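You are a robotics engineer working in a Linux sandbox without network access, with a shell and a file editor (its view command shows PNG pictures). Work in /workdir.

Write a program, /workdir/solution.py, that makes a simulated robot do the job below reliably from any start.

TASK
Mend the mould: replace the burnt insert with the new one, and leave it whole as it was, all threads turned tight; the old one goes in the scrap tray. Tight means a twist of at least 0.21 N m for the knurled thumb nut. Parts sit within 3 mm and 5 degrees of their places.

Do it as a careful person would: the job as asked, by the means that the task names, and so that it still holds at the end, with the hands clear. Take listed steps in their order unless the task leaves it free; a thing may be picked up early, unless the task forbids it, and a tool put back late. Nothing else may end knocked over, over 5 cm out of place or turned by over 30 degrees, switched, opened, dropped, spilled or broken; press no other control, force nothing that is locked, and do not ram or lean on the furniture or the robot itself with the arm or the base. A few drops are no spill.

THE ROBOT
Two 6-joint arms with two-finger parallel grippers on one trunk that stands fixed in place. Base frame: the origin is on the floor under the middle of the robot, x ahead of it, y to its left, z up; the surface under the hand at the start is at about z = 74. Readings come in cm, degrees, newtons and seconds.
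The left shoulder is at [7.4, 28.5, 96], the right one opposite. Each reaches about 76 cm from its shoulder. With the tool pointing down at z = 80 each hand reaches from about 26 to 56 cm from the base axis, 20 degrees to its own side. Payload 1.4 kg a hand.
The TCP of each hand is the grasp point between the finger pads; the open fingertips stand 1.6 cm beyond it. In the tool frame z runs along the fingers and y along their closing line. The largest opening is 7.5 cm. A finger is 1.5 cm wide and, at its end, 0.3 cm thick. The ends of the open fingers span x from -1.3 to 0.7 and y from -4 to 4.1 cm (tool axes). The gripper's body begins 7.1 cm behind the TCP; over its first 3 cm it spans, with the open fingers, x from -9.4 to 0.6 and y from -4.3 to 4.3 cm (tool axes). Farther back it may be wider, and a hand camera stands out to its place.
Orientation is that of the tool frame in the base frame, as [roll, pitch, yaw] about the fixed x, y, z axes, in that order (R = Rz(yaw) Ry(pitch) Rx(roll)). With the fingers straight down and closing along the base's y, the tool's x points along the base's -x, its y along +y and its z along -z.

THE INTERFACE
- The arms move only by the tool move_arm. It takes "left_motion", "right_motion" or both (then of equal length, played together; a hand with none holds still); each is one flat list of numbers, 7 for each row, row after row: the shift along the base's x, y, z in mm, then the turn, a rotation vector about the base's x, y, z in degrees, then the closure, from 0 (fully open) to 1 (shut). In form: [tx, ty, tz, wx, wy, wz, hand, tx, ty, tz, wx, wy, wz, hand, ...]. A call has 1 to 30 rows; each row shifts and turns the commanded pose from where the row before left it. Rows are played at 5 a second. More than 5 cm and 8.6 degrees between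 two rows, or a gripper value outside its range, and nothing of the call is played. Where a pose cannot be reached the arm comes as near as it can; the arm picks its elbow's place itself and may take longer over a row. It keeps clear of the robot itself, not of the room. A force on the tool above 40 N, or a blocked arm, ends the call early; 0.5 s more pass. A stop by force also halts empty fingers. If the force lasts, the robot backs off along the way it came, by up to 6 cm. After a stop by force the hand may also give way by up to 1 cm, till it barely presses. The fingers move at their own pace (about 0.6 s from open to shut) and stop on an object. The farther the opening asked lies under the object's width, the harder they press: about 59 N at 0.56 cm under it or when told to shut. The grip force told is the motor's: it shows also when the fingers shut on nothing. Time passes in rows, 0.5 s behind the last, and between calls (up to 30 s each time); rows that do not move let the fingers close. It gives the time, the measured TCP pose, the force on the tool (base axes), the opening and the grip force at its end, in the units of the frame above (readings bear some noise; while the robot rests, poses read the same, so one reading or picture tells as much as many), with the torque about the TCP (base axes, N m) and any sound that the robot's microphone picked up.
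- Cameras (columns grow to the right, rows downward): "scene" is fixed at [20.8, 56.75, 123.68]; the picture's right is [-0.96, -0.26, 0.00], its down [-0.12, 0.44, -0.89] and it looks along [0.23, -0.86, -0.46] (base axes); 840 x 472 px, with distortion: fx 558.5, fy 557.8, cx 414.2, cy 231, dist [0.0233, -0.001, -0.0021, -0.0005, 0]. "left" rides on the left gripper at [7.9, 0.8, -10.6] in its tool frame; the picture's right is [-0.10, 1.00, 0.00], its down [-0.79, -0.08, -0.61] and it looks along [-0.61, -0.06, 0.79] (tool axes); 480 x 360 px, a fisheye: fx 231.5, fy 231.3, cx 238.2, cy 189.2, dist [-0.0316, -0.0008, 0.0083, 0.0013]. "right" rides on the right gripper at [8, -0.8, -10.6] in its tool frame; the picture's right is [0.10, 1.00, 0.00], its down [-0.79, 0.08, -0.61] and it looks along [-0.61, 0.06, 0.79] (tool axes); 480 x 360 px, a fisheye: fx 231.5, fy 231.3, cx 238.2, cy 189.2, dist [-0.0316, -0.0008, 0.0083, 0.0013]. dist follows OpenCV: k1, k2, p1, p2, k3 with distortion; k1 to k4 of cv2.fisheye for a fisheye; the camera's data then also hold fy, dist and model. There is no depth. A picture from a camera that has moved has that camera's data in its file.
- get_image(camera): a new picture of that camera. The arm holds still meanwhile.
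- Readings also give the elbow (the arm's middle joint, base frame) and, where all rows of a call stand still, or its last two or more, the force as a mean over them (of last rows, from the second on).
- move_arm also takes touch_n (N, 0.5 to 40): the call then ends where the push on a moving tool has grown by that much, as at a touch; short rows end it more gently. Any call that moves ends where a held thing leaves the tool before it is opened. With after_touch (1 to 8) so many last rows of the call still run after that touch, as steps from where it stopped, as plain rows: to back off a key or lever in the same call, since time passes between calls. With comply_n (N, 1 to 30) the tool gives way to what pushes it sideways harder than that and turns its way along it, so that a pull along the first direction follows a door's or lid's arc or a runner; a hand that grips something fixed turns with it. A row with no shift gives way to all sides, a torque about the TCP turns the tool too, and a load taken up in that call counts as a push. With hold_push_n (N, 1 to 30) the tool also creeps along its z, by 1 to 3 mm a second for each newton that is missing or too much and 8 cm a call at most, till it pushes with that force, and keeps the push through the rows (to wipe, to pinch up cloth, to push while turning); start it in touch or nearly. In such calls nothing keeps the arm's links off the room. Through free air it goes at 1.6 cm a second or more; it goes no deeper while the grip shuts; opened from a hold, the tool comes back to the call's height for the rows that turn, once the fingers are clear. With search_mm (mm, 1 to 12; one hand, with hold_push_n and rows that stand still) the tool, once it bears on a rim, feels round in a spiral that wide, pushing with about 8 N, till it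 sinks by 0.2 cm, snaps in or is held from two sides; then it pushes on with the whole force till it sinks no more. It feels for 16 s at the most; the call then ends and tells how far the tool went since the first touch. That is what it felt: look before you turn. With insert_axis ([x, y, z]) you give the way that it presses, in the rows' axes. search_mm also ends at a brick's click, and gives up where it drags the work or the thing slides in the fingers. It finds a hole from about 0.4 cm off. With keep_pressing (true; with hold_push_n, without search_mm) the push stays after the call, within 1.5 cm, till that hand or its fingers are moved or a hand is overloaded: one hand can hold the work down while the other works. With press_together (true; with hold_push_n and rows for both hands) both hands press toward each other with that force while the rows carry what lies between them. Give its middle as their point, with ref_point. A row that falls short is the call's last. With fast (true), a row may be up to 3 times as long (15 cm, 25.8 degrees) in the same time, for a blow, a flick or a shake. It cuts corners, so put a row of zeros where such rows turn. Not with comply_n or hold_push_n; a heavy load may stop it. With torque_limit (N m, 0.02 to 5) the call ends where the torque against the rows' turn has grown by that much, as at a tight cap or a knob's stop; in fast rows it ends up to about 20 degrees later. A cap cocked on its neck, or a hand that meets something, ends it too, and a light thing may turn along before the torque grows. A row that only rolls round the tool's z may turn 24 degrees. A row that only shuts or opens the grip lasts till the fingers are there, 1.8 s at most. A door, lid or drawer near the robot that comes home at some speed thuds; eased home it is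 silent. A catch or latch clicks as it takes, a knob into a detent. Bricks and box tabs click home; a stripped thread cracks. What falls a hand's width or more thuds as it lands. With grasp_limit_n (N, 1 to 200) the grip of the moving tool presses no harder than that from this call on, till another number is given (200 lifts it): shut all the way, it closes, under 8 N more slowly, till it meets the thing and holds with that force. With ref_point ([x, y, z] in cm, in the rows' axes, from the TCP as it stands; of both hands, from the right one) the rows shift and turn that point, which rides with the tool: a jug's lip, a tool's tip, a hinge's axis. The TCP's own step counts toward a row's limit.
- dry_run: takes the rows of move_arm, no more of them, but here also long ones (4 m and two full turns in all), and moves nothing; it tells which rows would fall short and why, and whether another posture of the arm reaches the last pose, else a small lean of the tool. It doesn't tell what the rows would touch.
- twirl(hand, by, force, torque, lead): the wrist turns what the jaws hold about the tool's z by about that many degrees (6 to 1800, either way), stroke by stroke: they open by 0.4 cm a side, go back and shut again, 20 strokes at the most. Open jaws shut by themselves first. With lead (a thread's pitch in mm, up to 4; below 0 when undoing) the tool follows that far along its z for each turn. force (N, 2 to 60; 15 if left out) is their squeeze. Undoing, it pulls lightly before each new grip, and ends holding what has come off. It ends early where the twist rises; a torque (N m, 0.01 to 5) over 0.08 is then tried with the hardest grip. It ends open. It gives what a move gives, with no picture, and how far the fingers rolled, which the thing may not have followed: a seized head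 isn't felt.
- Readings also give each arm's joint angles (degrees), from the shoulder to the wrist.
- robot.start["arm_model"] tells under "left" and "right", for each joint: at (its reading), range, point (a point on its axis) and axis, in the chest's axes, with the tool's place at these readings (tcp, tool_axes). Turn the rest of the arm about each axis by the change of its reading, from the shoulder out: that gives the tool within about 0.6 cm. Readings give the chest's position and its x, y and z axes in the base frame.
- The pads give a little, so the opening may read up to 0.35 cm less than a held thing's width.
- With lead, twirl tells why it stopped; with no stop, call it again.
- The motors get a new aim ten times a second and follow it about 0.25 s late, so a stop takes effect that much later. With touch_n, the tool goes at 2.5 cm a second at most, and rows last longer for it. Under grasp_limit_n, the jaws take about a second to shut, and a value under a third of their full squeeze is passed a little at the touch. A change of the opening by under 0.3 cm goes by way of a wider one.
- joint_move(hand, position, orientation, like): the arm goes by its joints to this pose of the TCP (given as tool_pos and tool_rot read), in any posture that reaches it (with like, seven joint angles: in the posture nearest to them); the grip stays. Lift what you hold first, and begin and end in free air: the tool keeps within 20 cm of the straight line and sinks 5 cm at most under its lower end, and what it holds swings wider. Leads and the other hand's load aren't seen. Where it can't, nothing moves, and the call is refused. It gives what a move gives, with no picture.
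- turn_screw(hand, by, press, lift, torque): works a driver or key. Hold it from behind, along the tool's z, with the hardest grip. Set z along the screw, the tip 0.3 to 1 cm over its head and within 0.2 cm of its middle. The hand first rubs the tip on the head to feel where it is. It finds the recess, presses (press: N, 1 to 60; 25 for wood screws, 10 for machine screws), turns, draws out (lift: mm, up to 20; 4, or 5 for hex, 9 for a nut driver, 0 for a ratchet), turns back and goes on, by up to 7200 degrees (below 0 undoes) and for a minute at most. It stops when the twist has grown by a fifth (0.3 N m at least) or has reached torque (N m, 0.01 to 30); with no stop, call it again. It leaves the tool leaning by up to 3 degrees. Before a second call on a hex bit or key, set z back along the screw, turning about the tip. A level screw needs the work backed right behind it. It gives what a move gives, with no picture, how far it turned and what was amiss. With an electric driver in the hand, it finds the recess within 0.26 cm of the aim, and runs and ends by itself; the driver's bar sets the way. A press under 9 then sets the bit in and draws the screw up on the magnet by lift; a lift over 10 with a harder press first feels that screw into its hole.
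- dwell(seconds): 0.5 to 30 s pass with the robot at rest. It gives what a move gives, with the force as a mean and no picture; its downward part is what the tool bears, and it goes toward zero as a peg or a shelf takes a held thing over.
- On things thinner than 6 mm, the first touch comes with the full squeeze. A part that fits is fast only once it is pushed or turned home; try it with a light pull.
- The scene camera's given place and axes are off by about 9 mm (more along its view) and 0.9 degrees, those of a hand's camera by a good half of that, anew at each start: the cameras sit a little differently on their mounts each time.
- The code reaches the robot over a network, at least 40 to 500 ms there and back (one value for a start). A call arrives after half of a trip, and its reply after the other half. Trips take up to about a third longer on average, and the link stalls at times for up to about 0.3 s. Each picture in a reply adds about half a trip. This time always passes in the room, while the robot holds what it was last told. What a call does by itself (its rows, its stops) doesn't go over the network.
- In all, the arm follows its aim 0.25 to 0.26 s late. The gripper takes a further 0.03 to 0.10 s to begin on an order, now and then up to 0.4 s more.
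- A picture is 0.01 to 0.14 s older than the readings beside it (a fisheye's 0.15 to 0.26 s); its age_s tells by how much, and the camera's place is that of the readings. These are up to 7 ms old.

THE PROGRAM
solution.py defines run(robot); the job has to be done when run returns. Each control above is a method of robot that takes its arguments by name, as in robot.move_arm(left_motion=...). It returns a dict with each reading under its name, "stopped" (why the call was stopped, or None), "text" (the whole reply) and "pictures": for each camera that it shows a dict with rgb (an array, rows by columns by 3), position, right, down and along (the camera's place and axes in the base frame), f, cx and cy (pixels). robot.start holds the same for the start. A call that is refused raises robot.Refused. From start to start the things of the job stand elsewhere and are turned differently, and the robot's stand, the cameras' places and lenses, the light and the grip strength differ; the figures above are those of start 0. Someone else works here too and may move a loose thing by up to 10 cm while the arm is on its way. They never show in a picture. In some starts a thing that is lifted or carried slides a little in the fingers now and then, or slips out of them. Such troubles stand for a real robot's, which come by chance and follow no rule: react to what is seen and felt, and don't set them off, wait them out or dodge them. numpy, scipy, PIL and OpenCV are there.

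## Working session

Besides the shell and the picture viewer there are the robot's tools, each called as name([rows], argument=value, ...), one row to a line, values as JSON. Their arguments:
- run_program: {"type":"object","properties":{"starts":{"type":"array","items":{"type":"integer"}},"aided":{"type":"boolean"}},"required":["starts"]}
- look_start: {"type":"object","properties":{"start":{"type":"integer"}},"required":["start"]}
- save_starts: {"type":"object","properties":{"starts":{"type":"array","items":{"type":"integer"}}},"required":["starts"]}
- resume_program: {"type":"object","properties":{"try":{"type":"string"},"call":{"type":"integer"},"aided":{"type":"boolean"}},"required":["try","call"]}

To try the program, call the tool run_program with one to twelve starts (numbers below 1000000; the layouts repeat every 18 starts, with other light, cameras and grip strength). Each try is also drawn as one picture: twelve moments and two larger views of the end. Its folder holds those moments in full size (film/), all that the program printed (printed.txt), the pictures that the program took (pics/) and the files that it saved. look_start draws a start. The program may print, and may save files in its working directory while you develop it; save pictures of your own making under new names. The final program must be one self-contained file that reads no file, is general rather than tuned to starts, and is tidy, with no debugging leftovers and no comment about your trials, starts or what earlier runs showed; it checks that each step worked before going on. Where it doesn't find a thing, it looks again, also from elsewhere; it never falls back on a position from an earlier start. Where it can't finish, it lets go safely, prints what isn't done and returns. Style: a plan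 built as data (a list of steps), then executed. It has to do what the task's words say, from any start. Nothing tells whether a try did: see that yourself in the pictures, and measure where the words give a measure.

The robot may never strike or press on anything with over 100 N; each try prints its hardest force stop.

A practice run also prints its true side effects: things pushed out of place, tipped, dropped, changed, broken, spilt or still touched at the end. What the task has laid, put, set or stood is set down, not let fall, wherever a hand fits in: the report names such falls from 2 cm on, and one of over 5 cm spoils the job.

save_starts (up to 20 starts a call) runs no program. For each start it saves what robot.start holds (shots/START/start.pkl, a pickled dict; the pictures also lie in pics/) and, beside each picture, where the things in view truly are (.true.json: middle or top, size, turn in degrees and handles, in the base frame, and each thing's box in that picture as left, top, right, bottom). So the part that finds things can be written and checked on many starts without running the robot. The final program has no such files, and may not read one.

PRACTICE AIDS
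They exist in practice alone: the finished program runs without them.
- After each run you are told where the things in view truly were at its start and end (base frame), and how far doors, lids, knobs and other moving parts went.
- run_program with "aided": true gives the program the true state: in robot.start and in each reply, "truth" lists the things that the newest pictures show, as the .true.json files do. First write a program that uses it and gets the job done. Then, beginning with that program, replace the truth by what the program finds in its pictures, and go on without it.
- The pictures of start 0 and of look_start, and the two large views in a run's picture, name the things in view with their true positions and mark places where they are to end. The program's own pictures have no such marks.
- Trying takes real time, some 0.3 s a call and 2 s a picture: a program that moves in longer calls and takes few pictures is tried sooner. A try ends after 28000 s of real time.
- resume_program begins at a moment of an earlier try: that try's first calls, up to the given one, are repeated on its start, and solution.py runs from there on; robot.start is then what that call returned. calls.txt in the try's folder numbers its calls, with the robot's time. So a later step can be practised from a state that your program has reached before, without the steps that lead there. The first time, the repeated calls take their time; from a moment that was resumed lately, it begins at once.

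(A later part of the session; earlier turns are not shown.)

```bash
cd /workdir/dev; cat src/40*.py src/50*.py
```

```text
# ---------------------------------------------------------------- the arms


class Trouble(Exception):
    """A step did not work out."""


class Link:
    """The robot and its latest readings."""

    def __init__(self, robot):
        self.robot, self.reply = robot, robot.start

    def call(self, control, **arguments):
        try:
            reply = getattr(self.robot, control)(**arguments)
        except self.robot.Refused as refusal:
            raise Trouble(f"{control} was refused: {refusal}") from refusal
        if "left_tool_pos" in reply:
            self.reply = reply
        return reply

    def view(self, camera):
        return View(self.call("get_image", camera=camera)["pictures"][camera])


class Chain:
    """An arm's kinematics as its motors tell them."""

    def __init__(self, start, side):
        model = start["arm_model"][side]
        chest = pose(start["chest position"], np.array(start["chest axes"]).T)
        self.used = [i for i, axis in enumerate(model["axis"]) if norm(axis) > 0.5]
        self.zero = np.array(model["at"])[self.used]
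        self.low, self.high = np.array(model["range"])[self.used].T
        self.points = apply(chest, np.array(model["point"])[self.used])
        self.axes = np.array([chest[:3, :3] @ model["axis"][i] / norm(model["axis"][i]) for i in self.used])
        self.tool = chest @ pose(model["tcp"], Rotation.from_matrix(np.array(model["tool_axes"]).T).as_matrix())

    def forward(self, joints):
        """The tool's pose, and its change per degree of each joint."""
        turns = rot(self.axes * (joints - self.zero)[..., None])
        links = pose(self.points - (turns @ self.points[..., None])[..., 0], turns)
        frames = np.stack(list(itertools.accumulate(np.moveaxis(links, -3, 0), np.matmul)), -3)
        axes = (frames[..., :3, :3] @ self.axes[..., None])[..., 0]
        points = (frames[..., :3, :3] @ self.points[..., None])[..., 0] + frames[..., :3, 3]
        tool = frames[..., -1, :, :] @ self.tool
        return tool, flipped(np.concatenate([np.cross(axes, tool[..., None, :3, 3] - points) * RAD, axes], -1))

    def bearing(self, frame):
        """The direction from the shoulder to a frame's origin."""
        return np.degrees(np.arctan2(frame[..., 1, 3] - self.points[0, 1], frame[..., 0, 3] - self.points[0, 0]))

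    def roll(self, frame):
        return wrap(heading(frame) - self.bearing(frame))

    def solve(self, goals, seeds=None):
        """Joint angles for a stack of tool poses, and the degrees that each leaves to the nearest
        joint limit or, at half weight, to the stretched elbow (below 0 if out of reach)."""
        if seeds is None:
            seeds = np.tile([0.0, 45, 70, 55, 90, 0], (len(goals), 1))
            seeds[:, 0], seeds[:, 5] = self.bearing(goals), -self.roll(goals)
        joints, weight = np.clip(seeds, self.low, self.high), np.array([1, 1, 1, 0.3, 0.3, 0.3])
        open_ones = np.arange(len(goals))
        for _ in range(12):
            tools, slopes = self.forward(joints[open_ones])
            miss = gap(tools, goals[open_ones]) * weight
            off = norm(miss) > 0.02
            open_ones, miss, slopes = open_ones[off], miss[off], slopes[off] * weight[:, None]
            if not off.any():
                break
            step = np.linalg.solve(flipped(slopes) @ slopes + 1e-4 * np.eye(6), flipped(slopes) @ miss[..., None])
            step = step[..., 0] * np.minimum(1, 25 / np.abs(step).max(1))
            joints[open_ones] = np.clip(joints[open_ones] + step, self.low, self.high)
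        slack = np.minimum(np.minimum(joints - self.low, self.high - joints).min(1), (joints[:, 2] - 18) / 2)
        slack[open_ones] = -99
        return joints, slack


class Misreading:
    """How far the tool truly lies from its reading: a Gaussian process over the arm's postures,
    learnt from sightings of the mould."""

    SMOOTH = np.diag([0.15] * 3 + [0.25] * 3) ** 2
    PLAY = np.diag([0.08, 0.14, 0.06, 0.15, 0.15, 0.2]) ** 2

    def __init__(self, chain):
        self.chain, self.seen = chain, []
        self.tilting = np.linalg.inv(chain.forward(np.array([0, 35, 80, 60, 90, 0]))[1])[:, 3:]
        self.postures = self.weights = self.trend = None

    def features(self, joints):
        """The errors that offset joints, a tilted wrist, a bent hand or a misjudged mould would give."""
        tools, slopes = self.chain.forward(joints)
        in_tool = np.zeros_like(slopes)
        in_tool[:, :3, :3], in_tool[:, 3:, 3:] = 0.1 * tools[:, :3, :3], 0.3 * tools[:, :3, :3]
        fixed = np.broadcast_to(np.diag([0.8] * 3 + [1.5] * 3), slopes.shape)
        swivel = np.c_[np.cross((0, 0, RAD), tools[:, :3, 3] - (45, 0, 0)), np.tile((0, 0, 1), (len(tools), 1))]
        return np.concatenate([slopes * 0.7, slopes @ self.tilting * 2.0, in_tool, fixed, 3 * swivel[..., None]], -1)

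    def likeness(self, joints, scale):
        return np.exp(-(norm(joints[:, None] - self.postures) / scale) ** 2)

    def learn(self, joints, error, spread):
        self.seen = [entry for entry in self.seen if norm(entry[0] - joints) > 5][-50:] + [(joints, error, spread)]
        self.postures = np.array([entry[0] for entry in self.seen])
        features = self.features(self.postures).reshape(6 * len(self.seen), -1)
        matrix = features @ features.T + np.kron(self.likeness(self.postures, 40), self.SMOOTH)
        for i, entry in enumerate(self.seen):
            matrix[6 * i:6 * i + 6, 6 * i:6 * i + 6] += entry[2] + self.PLAY
        weights = np.linalg.solve(matrix, np.concatenate([entry[1] for entry in self.seen]))
        self.weights, self.trend = weights.reshape(-1, 6), features.T @ weights

    def at(self, joints):
        if not self.seen:
            return np.zeros_like(joints)
        play = self.likeness(joints, 25)[:, -1:] * (self.PLAY @ self.weights[-1])
        return self.features(joints) @ self.trend + self.likeness(joints, 40) @ self.weights @ self.SMOOTH + play


def circling(radius, rows, per_turn):
    """Level steps on a spiral that winds in from radius to nothing."""
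    angle, size = np.arange(rows + 1) * 2 * np.pi / per_turn, np.linspace(radius, 0, rows + 1)
    return np.c_[size * np.cos(angle), size * np.sin(angle), np.zeros((rows + 1, 4))]


class Arm:
    """One arm, moved in true poses. aim is its commanded pose, and lead is how far that must lie
    beyond a wanted reading to make up for the sag. load is the thing in its hand, and hold that
    thing's pose in tool axes."""

    def __init__(self, link, side):
        self.link, self.side = link, side
        self.outward = 1 if side == "left" else -1
        self.chain = Chain(link.robot.start, side)
        self.misreading = Misreading(self.chain)
        self.mount = inverse(self.reading) @ View(link.robot.start["pictures"][side]).eye
        self.aim, self.lead = self.reading, np.zeros(6)
        self.opening = min(self.width, FULL_OPENING)
        self.load = self.hold = None

    def read(self, name):
        return np.array(self.link.reply[f"{self.side}_{name}"], float)

    @property
    def reading(self):
        return pose(self.read("tool_pos"), Rotation.from_euler("xyz", self.read("tool_rot"), degrees=True).as_matrix())

    @property
    def joints(self):
        return self.read("joint angles")[self.chain.used]

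    @property
    def width(self):
        return float(self.read("width"))

    @property
    def tool(self):
        return nudged(self.reading, self.misreading.at(self.joints[None])[0])

    def slack(self, goals):
        joints = self.chain.solve(goals)[0]
        return self.chain.solve(nudged(goals, -self.misreading.at(joints)), joints)[1]

    def aims(self, goals):
        """The commands that bring the tool to true poses."""
        goals = np.reshape(goals, (-1, 4, 4))
        joints = self.chain.solve(goals)[0]
        joints = self.chain.solve(nudged(goals, -self.misreading.at(joints)), joints)[0]
        return nudged(nudged(goals, -self.misreading.at(joints)), self.lead)

    def view(self):
        """A picture from the hand's camera, placed in the world, with the gripper masked out."""
        view, tool = self.link.view(self.side), self.tool
        view.eye = tool @ self.mount
        view.free &= ~view.cover([apply(tool, piece) for piece in gripper_pieces(self.side, self.width)], 1)
        return view

    def calibrate(self):
        """Find the camera's place on the hand from the outline of the fingers."""
        shots = []
        for width in (3.0, FULL_OPENING):
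            self.play([width])
            view = self.link.view(self.side)
            view.eye = inverse(self.reading) @ view.eye
            shots.insert(0, (view, self.width))
        fit = find_camera_mount(self.side, shots)
        if fit.share > 0.7:
            self.mount = fit.pose
        return fit.share > 0.7

    def play(self, aims, pace=3.0, twist=8.0, **options):
        """Command the aims one after the other, in rows of at most pace cm and twist degrees.
        A number among them is a new opening of the jaws. Tells why the arm stopped early, or None."""
        rows = []
        for aim in aims:
            if np.isscalar(aim):
                self.opening, aim = float(np.clip(aim, 0, FULL_OPENING)), self.aim
            step = gap(self.aim, aim)
            count = int(np.ceil(max(norm(step[:3]) / pace, norm(step[3:]) / twist, 1)))
            rows += [np.r_[step[:3] * 10 / count, step[3:] / count, 1 - self.opening / FULL_OPENING]] * count
            self.aim = aim
        for first in range(0, len(rows), 30):
            motion = {f"{self.side}_motion": np.concatenate(rows[first:first + 30]).tolist()}
            stopped = self.link.call("move_arm", **motion, **options)["stopped"]
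            if stopped:
                self.aim = self.reading
                return stopped
        return None

    def move(self, aims, pace=3.0, twist=8.0, **options):
        """Play aims where nothing should stop the arm or take its load."""
        stopped = self.play(aims, pace, twist, **options)
        if self.load and self.width < self.load.shape.width - 0.5:
            lost, self.load = self.load, None
            lost.pose = None
            raise Trouble(f"the {lost.name} slipped out of the fingers")
        if stopped:
            raise Trouble(f"the {self.side} arm {stopped}")

    def settle(self, goal, within=0.1, tries=3):
        """Come to a true pose in free air. Small circles shake the joints loose from their friction."""
        for _ in range(tries):
            self.move(nudged(self.aims(goal)[0], circling(0.45, 10, 4)), 1.5)
            miss = gap(self.tool, goal)
            limit = np.array([0.7, 0.7, 1.5, 1.5, 1.5, 1.5])
            self.lead = np.clip(self.lead + 0.8 * miss, -limit, limit)
            if norm(miss[:2]) < within and abs(miss[2]) < 2 * within and norm(miss[3:]) < 5 * within:
                break
# ---------------------------------------------------------------- what is known of the bench


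class Thing:
    """A part. Its pose is None while unknown; home is its place in the mould's axes, and fitted
    tells that it sits in the mould."""

    def __init__(self, name, shape, colour, home=None):
        self.name, self.shape, self.colour, self.home = name, shape, colour, home
        self.pose, self.fitted = None, False

    def pieces(self):
        return apply(self.pose, self.shape.pieces)


class Heights:
    """A height map of the bench, for keeping the hand and its load clear of things."""

    CELL, CORNER, SIZE = 0.25, np.array([5.0, -80.0]), (360, 580)
    FLOOR = np.dstack([*(np.indices(SIZE) * CELL + CORNER[:, None, None]), np.full(SIZE, TABLE_Z)])

    def __init__(self, things, unseen, margin, least=0.0):
        """Where no table was seen, something may stand that is the taller the wider it is."""
        depth = cv2.distanceTransform(unseen.astype(np.uint8), cv2.DIST_L2, 3) * self.CELL
        tops = TABLE_Z + np.maximum(np.minimum(3.5 + 1.8 * depth, 27) * unseen, least).astype(np.float32)
        pieces = [piece for thing in things for piece in thing.pieces()]
        drawn = np.zeros(self.SIZE, np.float32)
        for piece in sorted(pieces, key=lambda piece: piece[:, 2].max()):
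            cv2.fillConvexPoly(drawn, self.outline(piece), float(piece[:, 2].max()))
        disc = cv2.getStructuringElement(cv2.MORPH_ELLIPSE, (2 * round(margin / self.CELL) + 1,) * 2)
        self.tops = cv2.dilate(np.maximum(tops, drawn), disc)

    @classmethod
    def cells(cls, points):
        cells = np.clip(np.round((points[..., :2] - cls.CORNER) / cls.CELL), 0, np.array(cls.SIZE) - 1).astype(int)
        return cells[..., 0], cells[..., 1]

    @classmethod
    def outline(cls, points):
        return cv2.convexHull(np.stack(cls.cells(points)[::-1], -1).astype(np.int32))

    def headroom(self, points):
        return (points[..., 2] - self.tops[self.cells(points)]).min(-1)

    def elbowroom(self, points):
        """The least level distance from points to anything that stands on the table."""
        bare = (self.tops < TABLE_Z + 0.2).astype(np.uint8)
        return cv2.distanceTransform(bare, cv2.DIST_L2, 3)[self.cells(points)].min(-1) * self.CELL


class Scene:
    """The things of the job, and the part of the table that was seen to be bare."""

    def __init__(self):
        self.mould, self.stand = Thing("mould", MOULD, "steel"), Thing("robot's stand", STAND, None)
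        self.stand.pose = shift(z=TABLE_Z)
        self.bar = Thing("clamp bar", BAR, "blue", shift(z=BAR_Z))
        self.nuts = [Thing(f"{name} nut", NUT, "brass", shift(0, end * STUD_Y, NUT_Z))
                     for name, end in (("right", -1), ("left", 1))]
        self.inserts = [Thing("insert", INSERT, "steel", pocket) for pocket in POCKETS]
        self.burnt, self.spare = Thing("burnt insert", BURNT, "soot"), Thing("new insert", INSERT, "steel")
        self.tray = Thing("scrap tray", TRAY, "red")
        self.bare = np.zeros(Heights.SIZE, bool)

    def things(self, but=()):
        everything = [self.mould, self.bar, *self.nuts, *self.inserts, self.burnt, self.spare, self.tray]
        return [thing for thing in everything if thing.pose is not None and thing not in but]

    def named(self, name):
        return next(thing for thing in (self.bar, *self.nuts, self.burnt, self.spare, self.tray) if thing.name == name)

    def put_home(self, thing, rise=0.0):
        thing.pose, thing.fitted = self.mould.pose @ thing.home @ shift(z=rise), True

    def heights(self, but, margin, least=0.0):
        return Heights([self.stand, *self.things(but)], ~self.bare, margin, least)

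    def set_mould(self, frame):
        self.mould.pose = frame
        for thing in (self.bar, *self.nuts, *self.inserts):
            self.put_home(thing)

    def mould_edges(self, view):
        """The visible edges of the mould and all that is fitted to it, in the mould's axes."""
        parts = [thing for thing in self.things() if thing.fitted or thing is self.mould]
        return np.vstack([moved(inverse(self.mould.pose) @ part.pose,
                                part.shape.visible(part.pose, view.eye[:3, 3], self.things([part]))) for part in parts])

    def find_mould(self, view):
        """The mould as this view shows it, found by its blue bar, or None."""
        best = Fit(None)
        for points in self.blobs(view, view.colours["blue"], TABLE_Z + BAR_Z + 1.5, 15, 400):
            direction = np.linalg.eigh(np.cov(points[:, :2].T))[1][:, 1]
            yaw = (np.degrees(np.arctan2(direction[1], direction[0]))) % 180 - 90
            self.set_mould(shift(*points[:, :2].mean(0), TABLE_Z) @ spin(yaw))
            edges, (x, y, z, yaw) = self.mould_edges(view), grid(span(2, 0.5), span(9, 0.5), span(2, 1), span(4, 2)).T
            for _, start in best_poses(view, edges[::3], self.mould.pose @ shift(x, y, z) @ spin(yaw), 2.0, 6):
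                fit = fit_edges([(view, lambda _: edges)], start, start, [3] * 3 + [5] * 3, (7, 5, 4, 3, 2, 1.5))
                best = max(best, fit, key=lambda fit: fit.merit)
        for thing in self.things():
            thing.pose = None
        return best if best.share > 0.7 and best.count > 120 else None

    def sight_mould(self, view):
        """The known mould as this view shows it, or None."""
        edges, frame, best = self.mould_edges(view), self.mould.pose, Fit(None)
        for swing, step in ((1.5, 0.5), (7.5, 0.75)):
            steps = grid([0], [0], span(swing / 6, 1), span(swing, step), span(swing, step), span(swing * 0.7, 2))
            poses = view.eye @ nudged(np.eye(4), steps) @ inverse(view.eye) @ frame
            for _, start in best_poses(view, edges[::2], poses, 1.5, 2 if swing < 2 else 4):
                fit = fit_edges([(view, lambda _: edges)], start, frame, [2] * 3 + [4] * 3)
                best = max(best, fit, key=lambda fit: fit.merit)
            if best.share > 0.72:
                break
        return best if best.share > 0.62 and best.count > 70 else None

    def spot_burnt(self, view):
        """Tell the burnt insert from the sound ones by its dark top. False if that is not clear."""
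        tops = [view.pixels(apply(insert.pose, grid(span(1.3, 0.26) - 0.5, span(1.3, 0.26), [4])))
                for insert in self.inserts]
        light = np.array([np.median(view.lookup(view.rgb, at)[view.shows(at)].mean(1))
                          if view.shows(at).mean() > 0.5 else np.nan for at in tops])
        if np.isfinite(light).sum() < 3 or np.nanmin(light) > 0.5 * np.sort(light)[1]:
            return False
        self.burnt.home = self.spare.home = self.inserts.pop(np.nanargmin(light)).home
        self.put_home(self.burnt)
        return True

    def covered(self, view, but=(), margin=2):
        return view.cover([piece for thing in self.things(but) for piece in thing.pieces()], margin)

    def map_table(self, view, held):
        """Note where this view shows that nothing unknown stands."""
        known = (view.colours["table"] | self.covered(view, [held], 4)) & view.free
        if held:
            known &= ~view.cover(held.pieces(), 3)
        steep = norm(Heights.FLOOR[..., :2] - view.eye[:2, 3]) < 1.5 * (view.eye[2, 3] - TABLE_Z)
        self.bare |= widened(view.lookup(known, view.pixels(Heights.FLOOR)) & steep, -2)

    def vacant(self, view, thing, frame):
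        """Whether the table looks bare where the thing would stand at frame. Notes it if not."""
        ground = apply(frame, thing.shape.points)
        patch = cv2.fillConvexPoly(np.zeros(Heights.SIZE, np.uint8), Heights.outline(ground), 1)
        at = view.pixels(Heights.FLOOR[widened(patch, 2)])
        seen = view.shows(at) & ~view.lookup(self.covered(view, margin=5), at)
        if (seen & ~view.lookup(view.colours["table"], at)).sum() * Heights.CELL ** 2 < 1.5:
            return True
        self.bare &= ~widened(patch, 4)
        return False

    @staticmethod
    def blobs(view, mask, z, least, most):
        """Patches of a mask, as points at height z, that cover least to most cm2 of the bench."""
        count, labels = cv2.connectedComponents((widened(widened(mask, -1), 2) & view.free).astype(np.uint8))
        found = []
        for label in np.flatnonzero(np.bincount(labels.ravel())[1:] > 25) + 1:
            points = view.on_level(np.argwhere(labels == label)[:, ::-1], z)
            area = cv2.contourArea(cv2.convexHull(points[:, :2].astype(np.float32)))
            x, y = points[:, :2].mean(0)
            if least < area < most and 17 < x < 75 and abs(y) < 70:
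                found.append(points)
        return found

    def colour_share(self, view, thing, frame):
        """The share of the thing's colour in its outline at frame, or None if that is mostly hidden."""
        outline = view.cover(apply(frame, thing.shape.pieces), -1)
        before = [other for other in self.things([thing, self.mould, self.tray])
                  if norm(other.pose[:3, 3] - view.eye[:3, 3]) < norm(frame[:3, 3] - view.eye[:3, 3])]
        shown = outline & view.free & ~view.cover([piece for other in before for piece in other.pieces()], 2)
        in_view = view.shows(view.pixels(apply(frame, thing.shape.points))).mean()
        if shown.sum() < max(40, 0.3 * outline.sum()) or in_view < 0.25:
            return None
        return view.colours[thing.colour][shown].mean()

    def best_fit(self, view, thing, starts, sigma):
        """The best fit of a thing's edges from several starts that also has the thing's colour."""
        others, best = self.things([thing]), Fit(None)
        for start in starts:
            edges = thing.shape.visible(start, view.eye[:3, 3], others)
            fit = fit_edges([(view, lambda _: edges)], start, start, sigma)
            if fit.merit > best.merit and (self.colour_share(view, thing, fit.pose) or 0) > 0.55:
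                best = fit
        return best

    def likely_poses(self, view, thing, frames, reach, keep):
        """The best supported poses within a level reach of any of the frames."""
        slides, found = shift(*grid(*[span(reach, reach / 6)] * 2).T), []
        for frame in frames:
            edges = thing.shape.visible(frame, view.eye[:3, 3])
            found += best_poses(view, edges, slides @ frame, 1.5, 1)
        return [frame for _, frame in sorted(found, key=lambda entry: -entry[0])[:keep]]

    def ground(self, thing):
        """The height of what a loose thing stands on."""
        if thing is not self.tray and self.tray.pose is not None:
            return TABLE_Z + 0.4 * (np.abs(apply(inverse(self.tray.pose), thing.pose[:3, 3])[:2]).max() < 6)
        return TABLE_Z

    def locate(self, view, thing):
        """Find a loose thing in a view, at its last place or elsewhere on the table. True if seen."""
        best, shape = Fit(None), thing.shape
        sigma = (1, 1, 0.08, 0.3, 0.3, 8) if view.sure else (1, 1, 0.3, 0.8, 0.8, 8)
        if thing.pose is not None:
            yaws = heading(thing.pose) + (np.zeros(1) if shape is NUT else span(8, 4))
            frames = shift(*thing.pose[:2, 3], self.ground(thing)) @ spin(yaws)
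            best = self.best_fit(view, thing, self.likely_poses(view, thing, frames, 1.2, 2), sigma)
        if best.share < 0.8:
            size = np.prod(np.ptp(shape.points, axis=0)[:2])
            mask = view.colours[thing.colour] & ~self.covered(view, [thing])
            yaws = [0] if shape is NUT else np.arange(0, {TRAY: 90, BAR: 180}.get(shape, 360), 4 if size > 50 else 10)
            for points in self.blobs(view, mask, TABLE_Z + shape.middle[2], 0.4 * size, 5 * size):
                frames = shift(*points[:, :2].mean(0), TABLE_Z) @ spin(np.array(yaws))
                starts = self.likely_poses(view, thing, frames, np.sqrt(size) / 5 + 0.6, 5)
                best = max(best, self.best_fit(view, thing, starts, sigma), key=lambda fit: fit.merit)
        if best.share < 0.55 or best.count < 16:
            return False
        thing.pose = best.pose
        return True

    def keep_track(self, view, held):
        """Look for the loose things that are missing or no longer where they were."""
        for thing in (self.tray, self.spare, self.bar, self.burnt, *self.nuts):
            if thing is not held and not thing.fitted and (thing is not self.burnt or thing.home is not None):
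                if thing.pose is not None:
                    share = self.colour_share(view, thing, thing.pose)
                    if share is None or share > 0.25:
                        continue
                    thing.pose = None
                self.locate(view, thing)

    def measure_hold(self, view, arm):
        """See how the load lies between the fingers, where it can only slide and swing. True if seen."""
        thing, eye = arm.load, view.eye
        view.eye = arm.mount
        x, z, swing = grid(span(0.9, 0.15), span(0.9, 0.15), span(15, 3)).T
        edges = thing.shape.visible(arm.hold, arm.mount[:3, 3])
        best = Fit(None)
        for start in [arm.hold] + [frame for _, frame in best_poses(
                view, edges, shift(x, 0, z) @ turn(1, swing) @ arm.hold, 1.2, 2)]:
            fit = fit_edges([(view, lambda frame: thing.shape.visible(frame, arm.mount[:3, 3]))],
                            start, arm.hold, (0.5, 0.15, 0.5, 1.0, 6, 1.0), (3, 2, 1.5))
            best = max(best, fit, key=lambda fit: fit.merit)
        view.eye = eye
        if best.share > 0.55:
            arm.hold = best.pose
        return best.share > 0.55

    def measure_rise(self, view, thing):
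        """The step from a part's home in the mould to where the view shows it, or None."""
        home = self.mould.pose @ thing.home
        edges = thing.shape.visible(home, view.eye[:3, 3], self.things([thing]))
        starts = [frame for _, frame in best_poses(view, edges, shift(z=np.arange(-0.2, 2.2, 0.05)) @ home, 1.2, 3)]
        fit = self.best_fit(view, thing, starts, (0.06, 0.06, 0.5, 1.5, 1.5, 1.5))
        return gap(home, fit.pose) if fit.share > 0.55 else None
```

```bash
cd /workdir/dev; cat src/60*.py
```

```text
# ---------------------------------------------------------------- handling

Leg = namedtuple("Leg", "cost arm source grip goal")
Swing = namedtuple("Swing", "arm grip low high")
HOVER, PLAY, SQUEEZE = 3.2, 1.5, 0.8


class Worker:
    """Looks at the bench, and moves things on it with either arm."""

    def __init__(self, robot):
        self.link = Link(robot)
        self.arms = [Arm(self.link, side) for side in ("right", "left")]
        self.scene = Scene()

    # ---- looking

    def look(self, arm):
        """Take a picture and learn from it: the arm's true pose, its hold, the table, loose things."""
        scene, view = self.scene, arm.view()
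        if arm.load:
            view.hold_seen = scene.measure_hold(view, arm)
            arm.load.pose = arm.tool @ arm.hold
        if scene.mould.pose is None:
            fit = scene.find_mould(view)
            if fit:
                place = fit.pose[:3, 3] + 0.0
                level = shift(*arm.tool[:3, 3]) @ pose(axes=(spin(heading(fit.pose)) @ inverse(fit.pose))[:3, :3])
                place = apply(level, place - arm.tool[:3, 3])
                scene.set_mould(shift(place[0], place[1], TABLE_Z) @ spin(heading(fit.pose)))
        else:
            fit = scene.sight_mould(view)
        view.sure = fit is not None
        if fit:
            tool = scene.mould.pose @ inverse(fit.pose) @ arm.tool
            lever = np.eye(6)
            lever[:3, 3:] = np.cross(np.eye(3), tool[:3, 3] - scene.mould.pose[:3, 3]).T * RAD
            arm.misreading.learn(arm.joints, gap(arm.reading, tool), 4 * lever @ fit.spread @ lever.T)
            view.eye = arm.tool @ arm.mount
            if arm.load:
                arm.load.pose = arm.tool @ arm.hold
            if scene.burnt.home is None:
                scene.spot_burnt(view)
        if len(arm.misreading.seen) > 0:
            scene.keep_track(view, arm.load)
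            scene.map_table(view, arm.load)
        return view

    def tour(self, arm, enough):
        """Look from above at the arm's side of the bench till enough() holds."""
        self.make_way(arm)
        arm.play([FULL_OPENING])
        for x, y, yaw, tilt in ((46, 10, 20, 6), (34, 8, 15, -5), (28, 30, 0, -12), (42, 44, 0, 0), (52, 28, 0, 15)):
            self.travel(arm, shift(x, y * arm.outward, TABLE_Z + 22) @ hand_down(-yaw * arm.outward, tilt))
            self.look(arm)
            if enough():
                return True
        return False

    def find(self, thing):
        if thing.pose is None and not any(self.tour(arm, lambda: thing.pose is not None) for arm in self.arms):
            raise Trouble(f"the {thing.name} is nowhere to be seen")

    # ---- moving the arms

    def travel(self, arm, goal):
        """Go to a pose on a way that keeps the hand and its load above everything."""
        start = arm.tool
        yaws = [arm.chain.bearing(frame) + arm.chain.roll(frame) for frame in (start, goal)]
        first, last = (spin(-yaw)[:3, :3] @ frame[:3, :3] for yaw, frame in zip(yaws, (start, goal)))
        tilting, way = rotvec(last @ first.T), goal[:3, 3] - start[:3, 3]
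        count = int(max(norm(way) / 1.0, (abs(yaws[1] - yaws[0]) + norm(tilting)) / 2.5, 1))
        share = np.linspace(0, 1, count + 1)[:, None]
        path = shift(*(start[:3, 3] + share * way).T) @ spin(yaws[0] + share[:, 0] * (yaws[1] - yaws[0])) @ pose(
            axes=rot(share * tilting) @ first)
        points = hand_points(arm.opening)
        if arm.load:
            points = np.vstack([points, apply(arm.hold, arm.load.shape.points)])
        if self.scene.bare.any():
            room = self.scene.heights([arm.load], 1.5, 3.5).headroom(apply(path, points))
            top = min((path[:, 2, 3] - room).max() + 1.6, TABLE_Z + 22)
            path[:, 2, 3] = np.maximum(path[:, 2, 3], top)
        aims = arm.aims([*path[:-1:2 if arm.load else 3], path[-1], goal])
        arm.move(aims, 2.2 if arm.load else 3.5)
        miss = gap(nudged(arm.reading, arm.lead), arm.aim)
        if norm(miss[:3]) > 2.0 or norm(miss[3:]) > 5:
            arm.aim, arm.lead = arm.reading, np.zeros(6)
            arm.move(aims[-1:], 1.5)

    def rise(self, arm, height, pace=1.0):
        arm.move([shift(z=height) @ arm.aim], pace)

    def rest(self, arm):
        goal = shift(27, 34 * arm.outward, TABLE_Z + 24) @ hand_down()
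        if norm(gap(arm.tool, goal)[:3]) > 4:
            self.travel(arm, goal)

    def make_way(self, arm):
        for other in self.arms:
            if other is not arm:
                self.rest(other)

    # ---- choosing hands, grips and places

    def effort(self, arm, thing, frames, grips):
        """How awkward each grip is with the thing at each frame; infinite where it cannot be done."""
        tools = combined(frames, grips)
        effort = np.full(len(tools), np.inf)
        heights = self.scene.heights([thing], 0.25)
        room = heights.headroom(apply(tools, hand_points(thing.shape.width + PLAY)))
        free = np.flatnonzero((room > 0.1) & (lean(tools) > 120))
        if len(free):
            slack = np.minimum(arm.slack(tools[free]), arm.slack(shift(z=HOVER + 1) @ tools[free]) + 1)
            tilt = -np.degrees(np.arcsin(tools[free, 2, 0]))
            effort[free] = np.where(slack > 3, np.maximum(16 - slack, 0) + 0.15 * np.abs(tilt - 8), np.inf)
        return effort.reshape(-1, len(grips))

    def parking(self, thing, near, yaws, count=40):
        """Bare places on the table for a thing, with the cost of each: roomy and near is best."""
        places = shift(*grid(np.arange(26, 60, 2), np.arange(-50, 41, 2)).T, TABLE_Z)
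        frames = combined(places, spin(np.array(yaws, float)))
        room = self.scene.heights([thing], 0).elbowroom(apply(frames, thing.shape.points))
        cost = 0.25 * norm(frames[:, :2, 3] - near[:2, 3]) + 2.5 * np.maximum(4.5 - room, 0)
        order = [i for i in np.argsort(cost) if room[i] > 1.2][:count * len(yaws)]
        return frames[order], cost[order]

    def route(self, thing, goals, costs=0.0, arms=None, grips=None):
        """The next leg that takes a thing to one of the goals: straight there, or else to a place on
        the table from which another hand or grip can go on."""
        shape = thing.shape
        arms, grips = arms or self.arms, shape.grips if grips is None else grips
        sources, turned = thing.pose @ shape.alike, 0.05 * np.abs(heading(shape.alike))

        def best_leg(arms, grips, goals, costs):
            best = Leg(np.inf, None, None, None, None)
            for arm in arms:
                taking = self.effort(arm, thing, sources, grips) + turned[:, None]
                usable = np.flatnonzero(np.isfinite(taking).any(0))
                if len(usable) and len(goals):
                    total = taking.min(0)[usable] + self.effort(arm, thing, goals, grips[usable]) + costs[:, None]
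                    goal, grip = np.unravel_index(total.argmin(), total.shape)
                    if total[goal, grip] < best.cost:
                        source = sources[taking[:, usable[grip]].argmin()]
                        best = Leg(total[goal, grip], arm, source, grips[usable[grip]], goals[goal])
            return best

        goals = np.reshape(goals, (-1, 4, 4))
        leg = best_leg(arms, grips, goals, np.zeros(len(goals)) + costs)
        if leg.cost < np.inf:
            return leg, True
        stops, costs = self.parking(thing, (thing.pose + goals[0]) / 2, np.arange(0, 360, 30), 60)
        costs = costs + np.min([(self.effort(arm, thing, stops, grips) + self.effort(arm, thing, goals, grips).min(0))
                                .min(1) for arm in arms], 0)
        leg = best_leg(self.arms, shape.grips, stops, costs)
        if leg.cost == np.inf:
            raise Trouble(f"no hand can move the {thing.name} from where it is")
        return leg, False

    # ---- taking and putting

    def approach(self, arm, thing, grip):
        """Bring the open fingers round a thing, looking at it from just above first."""
        self.make_way(arm)
        arm.play([thing.shape.width + PLAY])
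        planned = thing.pose
        self.travel(arm, shift(z=HOVER) @ planned @ grip)
        for attempt in range(5):
            if attempt:
                arm.settle(shift(z=HOVER) @ thing.pose @ grip)
            view = self.look(arm)
            if not thing.fitted:
                if not self.scene.locate(view, thing):
                    thing.pose = None
                    raise Trouble(f"the {thing.name} is not where it was")
                alike = thing.pose @ thing.shape.alike
                if thing.shape is NUT:
                    alike = thing.pose @ spin(heading(inverse(thing.pose) @ planned))[None]
                change = gap(planned, alike)
                thing.pose, change = alike[norm(change[:, 3:]).argmin()], change[norm(change[:, 3:]).argmin()]
                if norm(change[:3]) > 2.5 or norm(change[3:]) > 15:
                    raise Trouble(f"the {thing.name} has been moved")
            miss = gap(arm.tool, shift(z=HOVER) @ thing.pose @ grip)
            if attempt and norm(miss[:2]) < 0.18 and norm(miss[3:]) < 1.0:
                break
        down = arm.aims(shift(z=np.linspace(HOVER, 0, 9)) @ thing.pose @ grip)
        arm.move([*down, *nudged(down[-1], circling(0.3, 6, 4))], 0.6)
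        miss = gap(arm.tool, thing.pose @ grip)
        if norm(miss[:3]) > 0.6:
            raise Trouble(f"the fingers met something on the way down to the {thing.name}")

    def clasp(self, arm, thing):
        arm.move([thing.shape.width - SQUEEZE])
        if abs(arm.width + 0.1 - thing.shape.width) > 0.4:
            raise Trouble(f"the fingers did not close on the {thing.name}")

    def lift(self, arm, thing, grip, height):
        """Carry the clasped thing straight up."""
        arm.load, arm.hold, thing.fitted = thing, inverse(grip), False
        up = arm.aims(shift(z=np.linspace(0, height, 9)) @ thing.pose @ grip)
        arm.move(nudged(up, circling(0.2, 8, 4)), 0.6)
        if gap(arm.tool, shift(z=height) @ thing.pose @ grip)[2] > 1.3:
            raise Trouble(f"the {thing.name} does not come up")
        self.look(arm)

    def take(self, arm, thing, grip):
        self.approach(arm, thing, grip)
        self.clasp(arm, thing)
        self.lift(arm, thing, grip, HOVER if thing.fitted else 2.0)

    def lower(self, arm, goal, radius=0.3, rows=6, per_turn=4):
        """Lower the load towards its pose goal, circling, till it bears. Tells how high it stays."""
        height = gap(goal, arm.tool @ arm.hold)[2]
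        while True:
            levels = np.maximum(height - 0.3 * np.arange(1, rows + 2), height - 0.75)
            steps = circling(radius, rows, per_turn)
            steps[:, 5] = 1.5 * radius * np.sin(np.linspace(0, 2 * np.pi * rows / (1.6 * per_turn), rows + 1))
            steps[-1, 5] = 0
            arm.move(nudged(arm.aims(shift(z=levels) @ goal @ inverse(arm.hold)), steps), 0.8)
            before, height = height, gap(goal, arm.tool @ arm.hold)[2]
            if before - height < 0.3 or height < -1.5:
                return height

    def let_go(self, arm):
        thing, arm.load = arm.load, None
        thing.pose = arm.tool @ arm.hold
        eased = nudged(arm.reading, arm.lead * (1, 1, 0, 1, 1, 1))
        arm.move([eased, thing.shape.width + PLAY, shift(z=HOVER) @ eased], 1.0)
        return self.look(arm)

    def set_down(self, arm, goal):
        """Stand the load on the table or in the tray."""
        thing, on_table = arm.load, abs(goal[2, 3] - TABLE_Z) < 1e-6
        self.travel(arm, shift(z=4.5) @ goal @ inverse(arm.hold))
        view = self.look(arm)
        if on_table and not self.scene.vacant(view, thing, goal):
            raise Trouble(f"the place for the {thing.name} is taken")
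        arm.move(arm.aims(shift(z=1.0) @ goal @ inverse(arm.hold)), 0.8)
        if self.lower(arm, goal, 0.1, 3) > 1.0:
            self.rise(arm, 2.0)
            raise Trouble(f"something is in the way under the {thing.name}")
        self.scene.locate(self.let_go(arm), thing)

    def seat(self, arm, goal, entry):
        """Work the load into its place; entry is how much higher it stays if it misses that."""
        thing = arm.load
        self.travel(arm, shift(z=entry + 1.6) @ goal @ inverse(arm.hold))
        self.look(arm)
        for attempt in range(4):
            for _ in range(4):
                arm.settle(shift(z=entry + 0.55) @ goal @ inverse(arm.hold), 0.08)
                view = self.look(arm)
                miss = gap(thing.pose, shift(z=entry + 0.55) @ goal)
                if norm(miss[:2]) < 0.1 and norm(miss[3:]) < 0.7:
                    break
            if not (view.sure and view.hold_seen):
                raise Trouble(f"the {thing.name} cannot be seen well enough in the fingers")
            for radius, rows, per_turn in ((0.3, 6, 4), (0.45, 20, 7), (0.7, 28, 8)):
                if self.lower(arm, goal, radius, rows, per_turn) < 0.15 + 0.1 * entry:
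                    self.look(arm)
                    miss = gap(goal, thing.pose)
                    if norm(miss[:2]) < 0.25 and miss[2] < 0.15 + 0.05 * entry:
                        return
            arm.move(arm.aims(shift(z=entry + 0.8) @ goal @ inverse(arm.hold)), 0.6)
        raise Trouble(f"the {thing.name} does not go into its place")

    def fetch(self, thing, goals, costs=0.0, arms=None, grips=None):
        """Get a thing into a hand that can take it to one of the goals. Gives that leg."""
        for _ in range(4):
            self.find(thing)
            leg, direct = self.route(thing, goals, costs, arms, grips)
            thing.pose = leg.source
            self.take(leg.arm, thing, leg.grip)
            if direct:
                return leg
            self.set_down(leg.arm, leg.goal)
        raise Trouble(f"the {thing.name} cannot be brought within reach")

    def park(self, arm):
        """Stand the load on a bare place nearby."""
        thing = arm.load
        yaws = heading(arm.tool @ arm.hold) + span(90, 15)
        frames, costs = self.parking(thing, arm.tool, yaws)
        costs = costs + self.effort(arm, thing, frames, inverse(arm.hold)[None])[:, 0]
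        costs += 0.02 * np.abs(wrap(heading(frames) - yaws.mean()))
        if not np.isfinite(costs).any():
            raise Trouble(f"there is no room for the {thing.name}")
        self.set_down(arm, frames[costs.argmin()])

    def recover(self):
        """After a trouble: set down what is held, open the fingers and get them clear."""
        for arm in self.arms:
            for _ in range(3):
                try:
                    if arm.load:
                        self.park(arm)
                    elif arm.tool[2, 3] < TABLE_Z + 12:
                        eased = nudged(arm.reading, arm.lead)
                        arm.move([eased, max(arm.opening, arm.width + 1.0), shift(z=HOVER) @ eased], 1.0)
                    break
                except Trouble as trouble:
                    print(f"While getting clear: {trouble}.")
```

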